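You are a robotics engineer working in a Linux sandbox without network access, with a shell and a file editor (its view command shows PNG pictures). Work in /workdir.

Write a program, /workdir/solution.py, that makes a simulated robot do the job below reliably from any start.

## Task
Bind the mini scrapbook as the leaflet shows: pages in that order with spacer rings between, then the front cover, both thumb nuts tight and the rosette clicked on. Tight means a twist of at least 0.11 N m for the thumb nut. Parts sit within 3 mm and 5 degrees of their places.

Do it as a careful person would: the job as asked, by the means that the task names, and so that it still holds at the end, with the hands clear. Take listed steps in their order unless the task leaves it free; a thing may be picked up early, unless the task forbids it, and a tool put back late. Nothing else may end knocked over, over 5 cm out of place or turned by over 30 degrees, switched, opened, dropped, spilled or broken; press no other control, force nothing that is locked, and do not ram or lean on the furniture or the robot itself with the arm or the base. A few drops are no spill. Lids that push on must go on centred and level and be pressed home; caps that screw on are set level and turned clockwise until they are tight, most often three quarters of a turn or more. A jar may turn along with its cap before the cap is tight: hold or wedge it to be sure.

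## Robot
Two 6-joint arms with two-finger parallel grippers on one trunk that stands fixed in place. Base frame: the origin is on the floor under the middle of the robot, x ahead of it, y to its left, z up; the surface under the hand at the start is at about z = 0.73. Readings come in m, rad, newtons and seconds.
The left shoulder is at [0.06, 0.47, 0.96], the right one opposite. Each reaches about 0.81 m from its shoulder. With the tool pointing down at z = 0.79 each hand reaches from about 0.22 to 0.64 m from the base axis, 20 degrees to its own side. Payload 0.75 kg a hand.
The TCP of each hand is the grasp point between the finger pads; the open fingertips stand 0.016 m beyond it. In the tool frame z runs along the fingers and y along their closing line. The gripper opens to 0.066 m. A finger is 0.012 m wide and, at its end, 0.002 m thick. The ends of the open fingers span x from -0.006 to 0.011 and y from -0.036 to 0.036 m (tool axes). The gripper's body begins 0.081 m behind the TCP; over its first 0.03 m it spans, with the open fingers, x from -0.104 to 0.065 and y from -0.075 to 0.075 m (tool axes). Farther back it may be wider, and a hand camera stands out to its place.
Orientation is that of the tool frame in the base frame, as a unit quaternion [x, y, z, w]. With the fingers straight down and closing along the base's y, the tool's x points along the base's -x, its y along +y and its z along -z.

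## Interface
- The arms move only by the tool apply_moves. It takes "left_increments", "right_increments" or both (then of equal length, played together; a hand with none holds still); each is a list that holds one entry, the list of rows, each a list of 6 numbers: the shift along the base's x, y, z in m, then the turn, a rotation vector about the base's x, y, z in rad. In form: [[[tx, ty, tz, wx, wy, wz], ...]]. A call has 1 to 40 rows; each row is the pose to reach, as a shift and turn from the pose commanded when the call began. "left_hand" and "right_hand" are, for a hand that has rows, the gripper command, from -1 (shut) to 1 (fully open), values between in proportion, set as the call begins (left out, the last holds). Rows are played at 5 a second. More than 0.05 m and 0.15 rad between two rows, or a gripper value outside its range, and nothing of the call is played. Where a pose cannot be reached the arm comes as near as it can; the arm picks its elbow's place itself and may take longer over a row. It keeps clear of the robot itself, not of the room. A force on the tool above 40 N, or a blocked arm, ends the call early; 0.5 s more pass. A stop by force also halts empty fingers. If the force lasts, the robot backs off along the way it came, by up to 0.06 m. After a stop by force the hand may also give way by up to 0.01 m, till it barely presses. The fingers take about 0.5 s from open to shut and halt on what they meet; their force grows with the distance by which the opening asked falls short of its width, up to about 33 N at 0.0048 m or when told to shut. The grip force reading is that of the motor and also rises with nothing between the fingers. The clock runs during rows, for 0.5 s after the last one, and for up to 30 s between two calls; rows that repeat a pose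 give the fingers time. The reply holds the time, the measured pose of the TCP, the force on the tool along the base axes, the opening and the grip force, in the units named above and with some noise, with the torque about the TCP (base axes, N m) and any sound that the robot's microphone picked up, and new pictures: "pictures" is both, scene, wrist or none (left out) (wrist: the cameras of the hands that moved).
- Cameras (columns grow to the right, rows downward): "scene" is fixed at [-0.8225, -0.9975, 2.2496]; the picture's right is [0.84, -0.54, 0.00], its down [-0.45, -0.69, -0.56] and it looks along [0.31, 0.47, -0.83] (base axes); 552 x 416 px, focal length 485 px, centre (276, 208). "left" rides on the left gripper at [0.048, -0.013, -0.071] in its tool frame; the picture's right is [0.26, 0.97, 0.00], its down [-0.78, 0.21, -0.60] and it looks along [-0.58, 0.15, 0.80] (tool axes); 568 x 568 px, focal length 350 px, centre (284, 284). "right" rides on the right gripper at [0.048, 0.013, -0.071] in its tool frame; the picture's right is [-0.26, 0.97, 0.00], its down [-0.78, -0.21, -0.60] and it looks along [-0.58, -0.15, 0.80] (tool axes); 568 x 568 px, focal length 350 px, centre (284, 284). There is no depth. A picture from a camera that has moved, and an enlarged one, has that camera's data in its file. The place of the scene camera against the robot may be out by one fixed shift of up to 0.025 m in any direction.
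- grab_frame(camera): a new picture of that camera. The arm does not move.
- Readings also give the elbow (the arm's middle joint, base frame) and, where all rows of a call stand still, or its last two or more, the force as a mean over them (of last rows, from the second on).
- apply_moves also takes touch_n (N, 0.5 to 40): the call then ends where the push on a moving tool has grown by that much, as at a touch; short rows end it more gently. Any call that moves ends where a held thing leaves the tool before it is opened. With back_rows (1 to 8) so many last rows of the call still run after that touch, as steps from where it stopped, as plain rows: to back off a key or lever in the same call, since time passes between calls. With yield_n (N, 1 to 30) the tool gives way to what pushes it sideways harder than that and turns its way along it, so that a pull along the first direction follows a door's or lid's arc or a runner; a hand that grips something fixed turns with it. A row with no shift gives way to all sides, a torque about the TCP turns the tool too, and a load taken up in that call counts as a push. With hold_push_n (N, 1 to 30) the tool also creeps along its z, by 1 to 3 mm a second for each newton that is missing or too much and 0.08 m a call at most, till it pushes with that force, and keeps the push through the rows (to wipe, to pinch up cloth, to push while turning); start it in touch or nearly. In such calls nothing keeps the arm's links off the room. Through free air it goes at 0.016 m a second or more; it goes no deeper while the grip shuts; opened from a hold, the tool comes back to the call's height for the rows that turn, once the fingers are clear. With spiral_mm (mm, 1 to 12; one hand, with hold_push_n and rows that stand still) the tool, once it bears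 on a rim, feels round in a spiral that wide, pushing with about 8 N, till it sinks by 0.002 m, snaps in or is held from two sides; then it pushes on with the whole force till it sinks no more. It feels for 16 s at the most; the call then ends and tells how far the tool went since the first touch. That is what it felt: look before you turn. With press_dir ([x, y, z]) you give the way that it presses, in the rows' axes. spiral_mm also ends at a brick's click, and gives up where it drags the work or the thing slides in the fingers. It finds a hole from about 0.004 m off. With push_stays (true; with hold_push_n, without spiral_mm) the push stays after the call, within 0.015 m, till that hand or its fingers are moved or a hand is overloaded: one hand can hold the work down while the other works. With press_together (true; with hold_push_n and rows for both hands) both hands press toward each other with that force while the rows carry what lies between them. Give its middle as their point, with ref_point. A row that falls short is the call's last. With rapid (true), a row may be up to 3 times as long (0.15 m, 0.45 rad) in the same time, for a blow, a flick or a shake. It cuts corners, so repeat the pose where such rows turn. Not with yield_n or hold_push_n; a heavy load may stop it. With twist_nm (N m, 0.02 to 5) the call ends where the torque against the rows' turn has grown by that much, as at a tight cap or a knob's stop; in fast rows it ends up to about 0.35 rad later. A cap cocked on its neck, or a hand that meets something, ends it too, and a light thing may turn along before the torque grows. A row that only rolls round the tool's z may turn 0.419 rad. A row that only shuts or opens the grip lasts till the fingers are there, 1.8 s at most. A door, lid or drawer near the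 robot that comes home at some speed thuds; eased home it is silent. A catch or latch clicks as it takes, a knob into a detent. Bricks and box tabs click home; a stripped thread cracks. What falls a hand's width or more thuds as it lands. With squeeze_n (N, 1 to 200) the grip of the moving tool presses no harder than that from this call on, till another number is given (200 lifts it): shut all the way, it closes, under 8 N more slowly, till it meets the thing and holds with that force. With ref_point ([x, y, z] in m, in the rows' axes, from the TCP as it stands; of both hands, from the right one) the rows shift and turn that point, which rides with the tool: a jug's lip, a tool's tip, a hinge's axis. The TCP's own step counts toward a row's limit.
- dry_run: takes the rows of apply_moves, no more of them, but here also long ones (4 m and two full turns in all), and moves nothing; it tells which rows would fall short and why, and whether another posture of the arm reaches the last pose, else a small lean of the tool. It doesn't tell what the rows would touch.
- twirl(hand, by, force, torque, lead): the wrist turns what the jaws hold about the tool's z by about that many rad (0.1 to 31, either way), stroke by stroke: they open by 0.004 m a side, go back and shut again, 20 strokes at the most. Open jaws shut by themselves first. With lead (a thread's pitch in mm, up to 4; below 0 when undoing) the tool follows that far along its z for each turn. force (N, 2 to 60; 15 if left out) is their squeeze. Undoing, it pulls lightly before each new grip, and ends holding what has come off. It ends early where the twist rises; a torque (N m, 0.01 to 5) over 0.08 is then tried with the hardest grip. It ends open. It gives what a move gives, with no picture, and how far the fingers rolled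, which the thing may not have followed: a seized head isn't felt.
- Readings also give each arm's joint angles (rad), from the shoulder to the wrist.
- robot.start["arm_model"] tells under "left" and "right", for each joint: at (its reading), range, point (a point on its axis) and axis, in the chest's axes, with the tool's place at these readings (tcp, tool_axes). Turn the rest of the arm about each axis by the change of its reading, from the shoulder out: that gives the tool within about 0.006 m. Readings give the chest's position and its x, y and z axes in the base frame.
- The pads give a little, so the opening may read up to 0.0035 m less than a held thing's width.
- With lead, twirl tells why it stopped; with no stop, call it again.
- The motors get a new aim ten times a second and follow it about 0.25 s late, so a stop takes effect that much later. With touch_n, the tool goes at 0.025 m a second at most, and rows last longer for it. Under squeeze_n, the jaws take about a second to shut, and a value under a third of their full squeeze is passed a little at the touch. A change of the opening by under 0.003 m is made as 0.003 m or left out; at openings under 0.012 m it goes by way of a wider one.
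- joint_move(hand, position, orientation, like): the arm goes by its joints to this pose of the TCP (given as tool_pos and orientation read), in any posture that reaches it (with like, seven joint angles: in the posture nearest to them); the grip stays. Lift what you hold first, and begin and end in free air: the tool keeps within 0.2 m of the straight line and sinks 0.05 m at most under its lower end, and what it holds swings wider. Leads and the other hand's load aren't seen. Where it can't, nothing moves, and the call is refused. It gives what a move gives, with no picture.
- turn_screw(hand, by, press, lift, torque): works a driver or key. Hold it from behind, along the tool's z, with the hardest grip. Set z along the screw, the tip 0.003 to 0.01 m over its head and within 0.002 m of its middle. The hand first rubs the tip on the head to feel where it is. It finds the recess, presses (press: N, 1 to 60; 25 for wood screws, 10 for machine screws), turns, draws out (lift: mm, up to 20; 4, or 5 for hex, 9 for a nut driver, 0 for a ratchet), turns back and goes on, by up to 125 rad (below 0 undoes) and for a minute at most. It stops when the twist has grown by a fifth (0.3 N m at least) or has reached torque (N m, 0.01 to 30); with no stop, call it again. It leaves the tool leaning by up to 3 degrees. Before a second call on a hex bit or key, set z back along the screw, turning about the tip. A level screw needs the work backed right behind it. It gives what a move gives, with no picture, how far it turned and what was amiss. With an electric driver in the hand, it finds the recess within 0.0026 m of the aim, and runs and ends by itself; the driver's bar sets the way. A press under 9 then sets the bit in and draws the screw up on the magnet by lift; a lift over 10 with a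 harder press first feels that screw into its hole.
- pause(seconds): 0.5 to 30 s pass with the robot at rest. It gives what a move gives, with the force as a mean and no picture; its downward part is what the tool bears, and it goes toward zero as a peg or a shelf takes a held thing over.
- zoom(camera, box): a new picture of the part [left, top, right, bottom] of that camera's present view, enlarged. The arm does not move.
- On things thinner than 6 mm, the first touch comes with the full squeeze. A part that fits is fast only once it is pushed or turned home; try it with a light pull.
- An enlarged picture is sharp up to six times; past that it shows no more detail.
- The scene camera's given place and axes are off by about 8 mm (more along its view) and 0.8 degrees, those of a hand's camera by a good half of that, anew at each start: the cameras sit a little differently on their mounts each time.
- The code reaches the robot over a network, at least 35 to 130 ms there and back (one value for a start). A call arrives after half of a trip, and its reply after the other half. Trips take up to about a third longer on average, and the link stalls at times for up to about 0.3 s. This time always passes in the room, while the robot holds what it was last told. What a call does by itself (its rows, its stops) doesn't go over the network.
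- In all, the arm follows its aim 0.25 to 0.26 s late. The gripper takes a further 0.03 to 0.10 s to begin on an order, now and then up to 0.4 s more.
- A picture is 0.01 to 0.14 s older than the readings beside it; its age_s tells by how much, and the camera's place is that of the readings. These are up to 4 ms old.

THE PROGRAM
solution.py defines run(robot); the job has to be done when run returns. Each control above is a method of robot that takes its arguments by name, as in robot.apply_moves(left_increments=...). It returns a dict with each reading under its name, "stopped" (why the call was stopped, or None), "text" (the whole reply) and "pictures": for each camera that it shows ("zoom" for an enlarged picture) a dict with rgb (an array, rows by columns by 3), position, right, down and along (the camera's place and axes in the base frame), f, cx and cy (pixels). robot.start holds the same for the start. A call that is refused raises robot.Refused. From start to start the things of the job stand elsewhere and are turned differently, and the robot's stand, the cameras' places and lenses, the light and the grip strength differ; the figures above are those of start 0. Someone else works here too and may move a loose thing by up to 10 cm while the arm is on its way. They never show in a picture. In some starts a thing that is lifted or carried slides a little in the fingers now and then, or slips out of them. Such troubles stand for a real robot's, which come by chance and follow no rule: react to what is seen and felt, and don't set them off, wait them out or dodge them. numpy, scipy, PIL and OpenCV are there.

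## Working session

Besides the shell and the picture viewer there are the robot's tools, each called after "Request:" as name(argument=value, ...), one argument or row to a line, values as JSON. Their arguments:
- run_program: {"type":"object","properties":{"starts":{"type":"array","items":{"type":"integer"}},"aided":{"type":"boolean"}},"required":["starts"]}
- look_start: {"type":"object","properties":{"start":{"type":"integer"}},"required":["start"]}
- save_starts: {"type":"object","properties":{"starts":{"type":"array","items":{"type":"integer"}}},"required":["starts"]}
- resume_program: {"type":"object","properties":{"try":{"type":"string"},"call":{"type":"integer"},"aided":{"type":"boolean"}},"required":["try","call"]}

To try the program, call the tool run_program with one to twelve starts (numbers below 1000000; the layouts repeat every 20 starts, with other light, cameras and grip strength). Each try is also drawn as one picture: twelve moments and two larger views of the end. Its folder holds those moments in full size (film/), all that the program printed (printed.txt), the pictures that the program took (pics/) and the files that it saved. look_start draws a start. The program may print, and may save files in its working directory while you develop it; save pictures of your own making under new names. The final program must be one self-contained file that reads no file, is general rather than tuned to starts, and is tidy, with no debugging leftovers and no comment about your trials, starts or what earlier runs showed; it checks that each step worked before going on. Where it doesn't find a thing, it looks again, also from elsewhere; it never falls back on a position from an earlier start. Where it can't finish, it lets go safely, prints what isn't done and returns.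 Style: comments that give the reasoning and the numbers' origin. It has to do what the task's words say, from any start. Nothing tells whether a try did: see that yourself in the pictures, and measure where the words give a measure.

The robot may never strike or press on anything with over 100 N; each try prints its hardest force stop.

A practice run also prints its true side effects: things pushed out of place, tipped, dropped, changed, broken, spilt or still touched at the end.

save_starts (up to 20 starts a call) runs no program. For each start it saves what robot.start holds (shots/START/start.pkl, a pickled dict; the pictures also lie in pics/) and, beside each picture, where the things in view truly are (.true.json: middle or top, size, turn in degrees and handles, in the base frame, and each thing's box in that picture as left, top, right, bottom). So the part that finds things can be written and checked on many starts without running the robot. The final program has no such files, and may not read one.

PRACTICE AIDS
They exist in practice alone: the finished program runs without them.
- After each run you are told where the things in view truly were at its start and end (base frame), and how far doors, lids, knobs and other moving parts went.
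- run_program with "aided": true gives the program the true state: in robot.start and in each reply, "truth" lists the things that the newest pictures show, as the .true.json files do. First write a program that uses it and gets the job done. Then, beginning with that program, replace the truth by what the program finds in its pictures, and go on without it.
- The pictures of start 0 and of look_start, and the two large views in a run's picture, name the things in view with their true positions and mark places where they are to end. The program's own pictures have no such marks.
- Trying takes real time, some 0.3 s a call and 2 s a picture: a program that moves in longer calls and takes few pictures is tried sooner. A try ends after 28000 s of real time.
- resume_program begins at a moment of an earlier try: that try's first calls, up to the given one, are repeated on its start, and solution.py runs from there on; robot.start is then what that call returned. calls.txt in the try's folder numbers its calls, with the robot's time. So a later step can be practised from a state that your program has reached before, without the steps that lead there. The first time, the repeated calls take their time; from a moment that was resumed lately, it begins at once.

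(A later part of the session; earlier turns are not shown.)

View /workdir/pics/a.png

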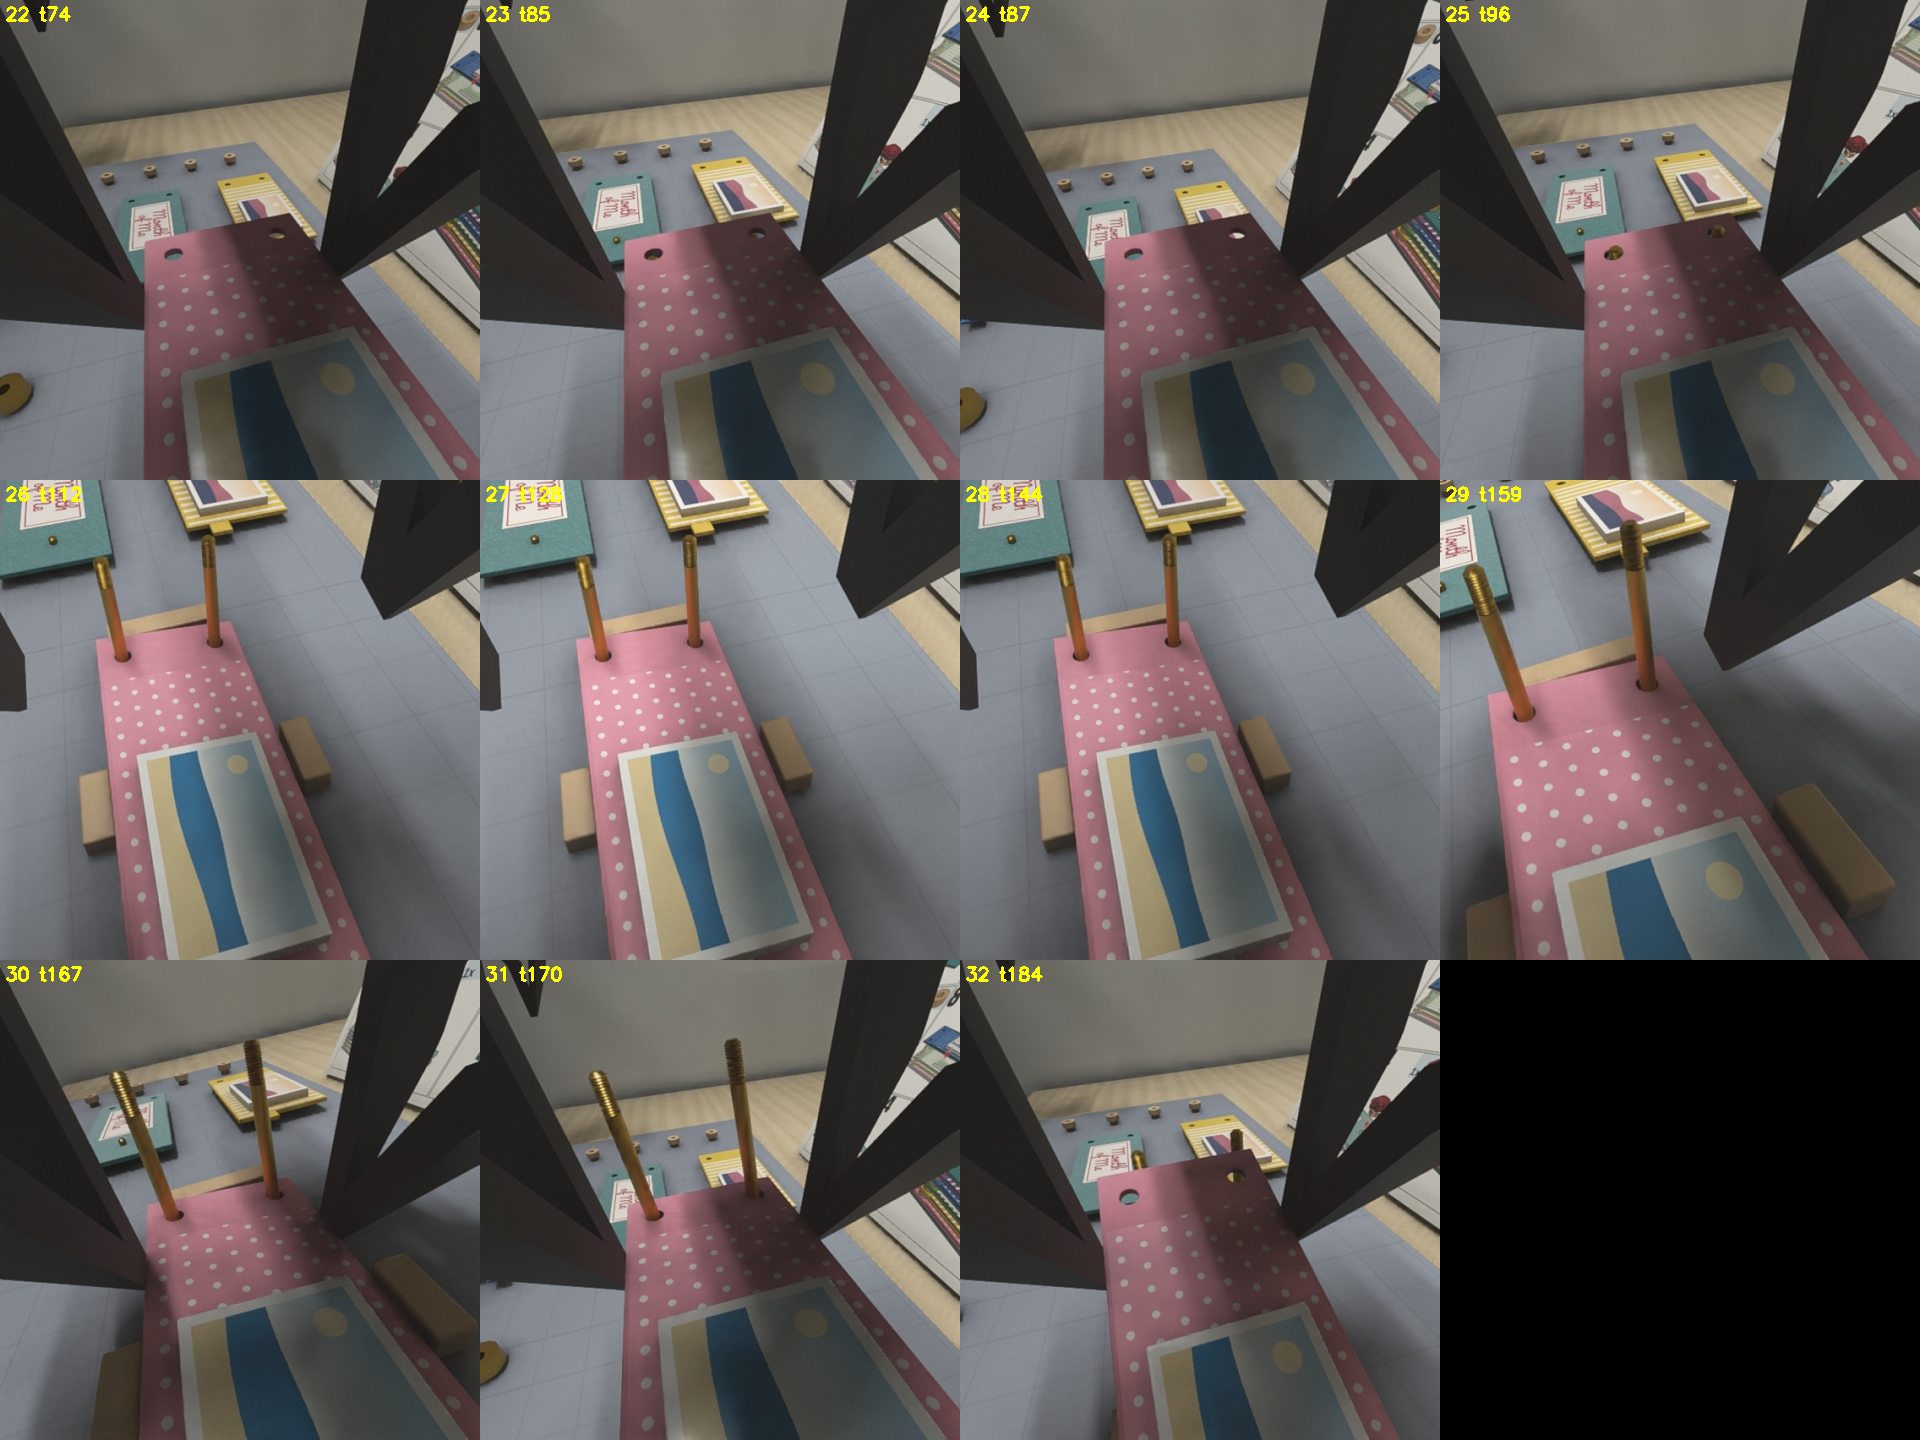

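```bash
cd /workdir && ls src dev runs | head -100 && wc -l src/*.py
```

```text
dev:
G.pkl
a.png
b.png
ba.py
ba2.py
ba3.py
base.py
brief.sh
ed.py
fing.py
fing2.py
hook.py
kin.py
m0.png
m1.png
m2.png
m3.png
m4.png
montage.py
o.txt
off.py
poses0.pkl
poses10.pkl
poses6.pkl
sheet.py
src_old
src_s5
src_s6
t1.py
t10.py
t11.py
t12.py
t13.py
t14.py
t15.py
t16.py
t17.py
t18.py
t19.py
t2.py
t20.py
t21.py
t3.py
t4.py
t5.py
t6.py
t7.py
t8.py
t9.py
true0.pkl
true10.pkl
true6.pkl
v0.py
v1.py
x1.py
x2.py
x3.py
x4.py
x5.py
x6.py
x7.py
x8.py
x9.py

runs:
002_start1
003_start0
004_start0
005_start0
005_start10
005_start6
006_start0
007_start0
008_start0
009_start0
010_start0
011_start0
012_start0
013_start0
014_start0
015_start0
016_start0
017_start0
018_start0
019_start0
020_start0
021_start0
022_start0
023_start0
024_start0
024_start1
024_start6
025_start0
025_start2
025_start6
026_start0
026_start1
026_start15
026_start6
   79 src/a_geom.py
  468 src/b_vision.py
  107 src/c_find.py
  506 src/d_arm.py
  176 src/e_job.py
  343 src/f_work.py
   54 src/z_run.py
 1733 total
```

```bash
cd /workdir && cat src/f_work.py
```

```text
class Job(Bench):
    def plan(self, part):
        """The arm, and its grip in the part's frame, that lean least and have room."""
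        options = []
        for arm in self.arms:
            if isinstance(part, Sheet):
                pairs = [(0, part.place, part.seat)]
            else:
                # A round part is taken and brought from whichever side suits.
                seat = flat_pose(*part.seat[:3, 3], arm.bearing(part.seat[:3, 3]) - 0.1 * arm.sign)
                pairs = [(turn, flat_pose(*part.place[:3, 3], arm.bearing(part.place[:3, 3]) + turn), seat)
                         for turn in np.arange(-1.5, 1.6, 0.25)]
            for turn, place, seat in pairs:
                for lean in np.arange(0.1, MAX_LEAN, 0.02):
                    grip = part.grip(arm.sign, lean)
                    if arm.can_take(seat @ grip) and arm.can_take(place @ grip):
                        opening = part.width + 0.6 * (part.opening - part.width)
                        cramped = max(1 - self.room(arm, place @ grip, opening, part) / 0.008, 0)
                        cost = lean + 0.05 * abs(turn) + cramped + 0.02 * self.other(arm).parked
                        options.append((cost, arm, grip, place, seat))
                        break
        if not options:
            raise Unfinished(f"the {part.name} lies out of reach")
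        _, arm, grip, part.place, seat = min(options, key=lambda option: option[0])
        part.slot = inv(part.carrier.place) @ seat
        return arm, grip

    def pick(self, part):
        """Finds the part, takes it and lifts it; gives the arm that has it."""
        for attempt in range(8):
            if part.place is None:
                self.search(part)
            arm, grip = self.plan(part)
            planned = part.place
            self.travel(arm, raised(planned @ grip, APPROACH), step=0.04, width=part.opening)
            view = arm.picture(part.corners(planned))
            if not self.see(arm, view, part, planned, lying(part, *((1.5, 3) if attempt else (0.5, 1)))):
                self.search(part)
                continue
            if not isinstance(part, Sheet):
                part.place = flat_pose(*np.maximum(part.place[:3, 3], (-1, -1, 0)), yaw_of(planned))
            # The wrist alone steers only a few millimetres.
            if norm((part.place @ grip - planned @ grip)[:3, 3]) > 4 * MM:
                continue
            point, _ = part.hold(arm.sign)
            if not arm.descend(part.place @ grip, apply(inv(grip), point), 0.5 * MM, 1.2 * MM):
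                continue
            arm.set_width(part.shut, squeeze_n=part.squeeze)
            # The jaws centre what they close on.
            held = inv(arm.tool) @ part.place
            arm.load, arm.held = part, pose(-apply(held, point)[1] * EY) @ held
            if arm.holding:
                if part.shows_depth:
                    self.measure(arm, arm.picture(part.corners(part.place)), resting=True)
                arm.move(raised(arm.tool, APPROACH), step=0.01, rest=0)
            if arm.holding:
                self.origin, part.place = part.place, None
                return arm
            self.release(arm)
            arm.move(raised(arm.tool, max(TRAVEL / 2 - arm.tool[2, 3], 0.01)), step=0.015)
        raise Unfinished(f"the {part.name} could not be picked up")

    def release(self, arm):
        arm.set_width(min(arm.load.width + 0.012, OPENING))
        arm.load = None

    def measure(self, arm, view, resting=False):
        """Finds the load between the pads, where it may have slid or pivoted.

        A small part's distance from the camera does not show well. So it is taken to have
        slid level while it still rests on its stand, and straight up or down after that.
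        """
        part, tool = arm.load, arm.tool
        pads = pose(apply(tool, PAD), rot(yaw_of(tool @ pose(turn=rot(np.pi / 2 * EZ))) * EZ))
        slip = doubts((0.3, 2, 2), (4, 0.5, 0.5))[:, [1, 3, 2, 0, 4, 5] if resting else [2, 3, 1, 0, 4, 5]]
        slip[:, 2] *= 0.5 * isinstance(part, Sheet)
        slip[:, 1:] *= part.shows_depth
        known, guess = part.place, tool @ arm.held
        seen = self.see(arm, view, part, guess, adjoint(inv(guess) @ pads) @ slip)
        if seen:
            arm.held = inv(tool) @ part.place
        part.place = known
        return seen

    def see_load(self, arm):
        """Measures the part in the hand and the pin that it goes on."""
        part = arm.load
        tips = [apply(part.seat, part.key + part.lead_in * EZ)] if part is self.rosette else \
            apply(self.back.place, HOLES + POST_TOP * EZ)
        view = arm.picture(np.vstack([part.corners(arm.tool @ arm.held), tips]))
        seen = self.measure(arm, view)
        part.place = arm.tool @ arm.held
        if part.carrier is self.back:
            self.see_posts(arm, view)
        else:
            self.see(arm, view, part.carrier, part.carrier.place, doubts((2, 2, 0), (0, 0, 0)))
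        part.place = None
        return seen

    def seating(self, arm, height):
        """The tool's pose that has its load that high over the seat, as level as reach allows."""
        part = arm.load
        tool = raised(part.seat, height) @ inv(arm.held)
        pivot = pose(apply(tool @ arm.held, part.key))
        for _ in range(30):
            lean = np.pi - tilt_of(tool)
            if lean < MAX_LEAN + 0.03 and arm.reaches(raised(tool, APPROACH), slack=0.015):
                break
            way = -1 if lean < MAX_LEAN else 1
            tool = pivot @ pose(turn=rot(0.02 * way * tool[:3, 1])) @ inv(pivot) @ tool
        return tool

    def thread(self, arm):
        """Brings the part in the hand on to its pin; False if it is lost or will not go."""
        part, unseen = arm.load, 0
        for offset in TRIES:
            top = self.seating(arm, part.lead_in)
            self.travel(arm, raised(top, 0.022), max(top[2, 3] + 0.035, TRAVEL), step=0.04)
            if not arm.holding:
                return False
            unseen += not self.see_load(arm)
            hover, top = top, self.seating(arm, part.lead_in)
            # A ring binds on the post from about 10 degrees on.
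            if unseen > 2 or tilt_of(top @ arm.held) > np.radians(9):
                return False
            if norm((top - hover)[:2, 3]) > 4 * MM or norm(rotvec(top[:3, :3] @ hover[:3, :3].T)) > 0.06:
                continue
            top = pose(rot(arm.bearing(top[:3, 3]) * EZ) @ offset) @ top
            key = apply(arm.held, part.key)
            play = 0.02 if isinstance(part, Sheet) else 1
            if not arm.descend(top, key, 2.5 * MM, 0.6 * MM, play, 6 * MM):
                continue
            arm.heard = ""
            sunk = arm.sink(raised(top, -part.entry), key, 4.5 * MM, 4 * MM)
            # What may have caught is never lifted again, since the book would come with it.
            if part.catches and (sunk or arm.snapped):
                return True
            # The hand also sinks if the part gives way in it, so the part itself is measured.
            if arm.holding:
                self.see_load(arm)
                miss = apply(arm.tool @ arm.held, part.key) - apply(part.seat, part.key)
                trace('in', miss - part.lead_in * EZ, 0, arm)
                if miss[2] < part.lead_in - part.entry / 2 and norm(miss[:2]) < 3 * MM:
                    return True
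        return False

    def put_down(self, arm):
        """Lays the load on the mat, or a sheet back where it came from."""
        part, place = arm.load, self.origin
        if not isinstance(part, Sheet):
            spots = plan_points((-0.1, -0.28), (0.11, 0.29), 0.0, 0.02).reshape(-1, 3)
            room = np.min([thing.distance(spots) for thing in self.things()], axis=0)
            spot = min(spots[room > min(0.03, 0.9 * room.max())], key=lambda spot: norm(spot - place[:3, 3]))
            place = flat_pose(*spot, yaw_of(place))
        tool = place @ part.grip(arm.sign, np.pi - tilt_of(arm.tool))
        lowest = min(part.corners(tool @ arm.held)[:, 2].min() - place[2, 3],
                     apply(tool, hand_points(part.width))[:, 2].min())
        tool = raised(tool, 2 * MM - lowest)
        self.travel(arm, raised(tool, APPROACH))
        arm.sink(tool, np.zeros(3), 5 * MM, 10 * MM)
        self.release(arm)
        arm.move(raised(arm.tool, APPROACH), step=0.012)
        part.place = place

    def lower(self, arm):
        """Takes a threaded sheet or ring down the posts and lets it go; gives the tool's pose."""
        part, key = arm.load, apply(arm.held, arm.load.key)
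        if isinstance(part, Sheet):
            # The first page has only 1 mm of play between the jig's blocks, 6 mm above its seat.
            tool = self.seating(arm, 2.5 * MM)
            if part.lead_in > 0.02:
                arm.sink(raised(tool, 12 * MM), key, 8 * MM, 12 * MM)
            arm.descend(tool, arm.held[:3, 3], 0, 0.6 * MM, 0.03, 5 * MM)
        else:
            # A ring slides down the last 25 mm by itself.
            tool = self.seating(arm, min(0.025, part.lead_in - 7 * MM))
            arm.sink(tool, key, 8 * MM, 12 * MM)
        self.release(arm)
        return tool

    def seated(self, arm, part, tilt=np.radians(2.5)):
        """Lifts the hand off the book and looks; None if the part is not there at all."""
        tool, seat = arm.tool, part.seat
        above = raised(tool, TRAVEL - tool[2, 3])
        # The camera looks ahead, so the hand backs off to see a sheet that lies under it.
        back = 0.06 if isinstance(part, Sheet) and arm is self.right else 0.0
        if tool[2, 3] < TRAVEL - APPROACH:
            arm.move(raised(tool, APPROACH), step=0.012, rest=0)
        arm.move(above, pose(-back * EY) @ above, step=0.03, rest=2)
        view = arm.picture(np.vstack([part.corners(seat), apply(self.back.place, HOLES + POST_TOP * EZ)]))
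        depth = 2 * part.shows_depth
        doubt = doubts((1.5, 1.5, depth), (depth, depth, 1.5))
        seen = self.see(arm, view, part, seat, doubt[:, [2, 0, 1, 3, 4, 5]] if depth else doubt)
        self.see_posts(arm, view)
        if not seen:
            return None
        miss = part.place[:3, 3] - seat[:3, 3]
        return norm(miss[:2]) < 3.5 * MM and miss[2] < 2 * MM and tilt_of(part.place) < tilt

    def stack(self, part):
        """Puts a sheet or a ring on the posts."""
        for _ in range(5):
            arm = self.pick(part)
            if self.thread(arm):
                tool = self.lower(arm)
            elif arm.holding:
                self.put_down(arm)
                continue
            else:
                self.release(arm)
                tool, part.place = None, self.origin
                if norm((arm.tool - part.seat)[:2, 3]) > 0.06:
                    continue
            for _ in range(3):
                seated = self.seated(arm, part, np.radians(2.5 if isinstance(part, Sheet) else 8))
                if seated:
                    return
                if seated is None or tool is None:
                    break
                self.regrip(arm, part, tool)
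                self.release(arm)
        raise Unfinished(f"the {part.name} would not go on the posts")

    def regrip(self, arm, part, tool):
        """Closes the jaws once more on a part that is on its pin, which centres it."""
        self.travel(arm, raised(tool, APPROACH), width=min(part.width + 0.012, OPENING))
        arm.descend(tool, apply(inv(tool), part.seat[:3, 3]), 0, 0.5 * MM, 0.02, 8 * MM)
        arm.set_width(part.shut, squeeze_n=part.squeeze)
        arm.load = part

    def mount(self, part):
        """Gets a nut or the rosette started on its pin; gives the arm, which still holds it."""
        for _ in range(5):
            arm = self.pick(part)
            if self.thread(arm):
                return arm
            if arm.holding:
                self.put_down(arm)
            else:
                self.release(arm)
                part.place = self.origin
        raise Unfinished(f"the {part.name} would not go on")

    def stance(self, arm, nut):
        """Brings the open jaws down round a nut, as upright as the arm can be."""
        for _ in range(3):
            tool = self.over(arm, nut.waist, arm.bearing(nut.waist), 0.04, slack=0.012) @ pose(-PAD)
            self.travel(arm, raised(tool, APPROACH), step=0.02, width=0.034)
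            if arm.descend(tool, PAD, 0.5 * MM, 1.5 * MM):
                break

    def strokes(self, arm, nut, flats, squeeze, most, **options):
        """Turns a nut stroke by stroke, and yields the flats by which each one went round.

        The pads should sink a little as they turn, lest they lift the light book. The joints'
        lag shifts each end by some millimetres, so the aim takes up a share of the misses,
        and a stroke that begins too far off is played with open jaws.
        """
        stance, drift, rapid, faults = arm.angles, SINKING, flats > 1, 0
        while most > 0 and faults < 12:
            stroke = arm.swing(stance, nut.waist - nut.droop, drift, flats)
            rows, turned = stroke[::2] if len(stroke) > 7 else stroke, len(stroke) // 2
            faults += 1
            nearest = np.abs(rows - arm.angles).sum(1).argmin() if turned else 0
            if not (turned and faults % 5 and
                    arm.sweep(rows[:max(nearest, 1)][::-1], nut.width + 0.01, rapid=rapid)):
                arm.set_width(nut.width + 0.012)
                self.stance(arm, nut)
                stance, drift = arm.angles, SINKING
                continue
            before = apply(arm.tool, PAD) - nut.waist
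            trace2(' back', arm, nut.waist)
            near = norm(before[:2]) < 4.5 * MM and abs(before[2]) < 5.5 * MM
            arm.sweep(rows[1:], 0 if near else None, squeeze_n=squeeze, rapid=rapid, **options)
            after = apply(arm.tool, PAD) - nut.waist
            trace2('turn', arm, nut.waist)
            share = 0.25 if near else 0.6
            nut.droop = (nut.droop + share * (before + after) / 2).clip(-0.012, 0.012)
            if rapid:
                drift = drift - share * ((after - before) / turned - SINKING)
            if abs(arm.width - nut.width) < nut.give:
                most, faults = most - 1, 0
                yield turned

    def run_down(self, arm, nut, flats):
        """Long strokes in a grip so light that it only slips once the nut bears."""
        for turned in self.strokes(arm, nut, 6, 10, flats):
            flats -= turned
            if flats < 0:
                return

    def tighten(self, arm, nut):
        """Short strokes in the hardest grip: one that feels the seat, then three past 0.11 N m.

        A weak hand's pads slip at 0.16 N m, too early for the stop that allows for the
        joints' friction, so the plain reading at a stroke's end counts as well.
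        """
        for twist, needed, most in ((0.06, 1, 3), (0.13, 3, 8)):
            for _ in self.strokes(arm, nut, 1, 60, most, twist_nm=twist):
                needed -= "torque grew" in arm.heard or arm.twist > TIGHT
                if not needed:
                    break
            else:
                return False
        return True

    def screw(self, nut):
        """Puts a nut on its post and makes it tight."""
        arm, seated = self.nearest(nut.waist), None
        for _ in range(3):
            turns = [1] * 6
            if seated is None:
                self.release(self.mount(nut))
                nut.place, turns[0] = raised(nut.seat, nut.travel), round(nut.travel / nut.pitch)
            self.stance(arm, nut)
            for count in turns:
                self.run_down(arm, nut, 16 * count)
                tight = self.tighten(arm, nut)
                if tight or arm.width < nut.width / 2:
                    break
            arm.set_width(nut.width + 0.012)
            seated = self.seated(arm, nut, np.radians(6))
            if tight and seated:
                return
        raise Unfinished("a thumb nut would not come tight")

    def click(self, rosette):
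        """Presses the rosette on to its stud until it is heard to snap."""
        seated = False
        for _ in range(4):
            if not seated:
                arm = self.mount(rosette)
                tool, key = arm.tool, apply(arm.held, rosette.key)
            else:
                self.regrip(arm, rosette, tool)
            # Such fits take up to 25 N, and the robot stops at a reading of 40.
            arm.press(key, 30)
            self.release(arm)
            seated = self.seated(arm, rosette)
            if arm.snapped:
                return
        raise Unfinished("the rosette would not snap on")
```

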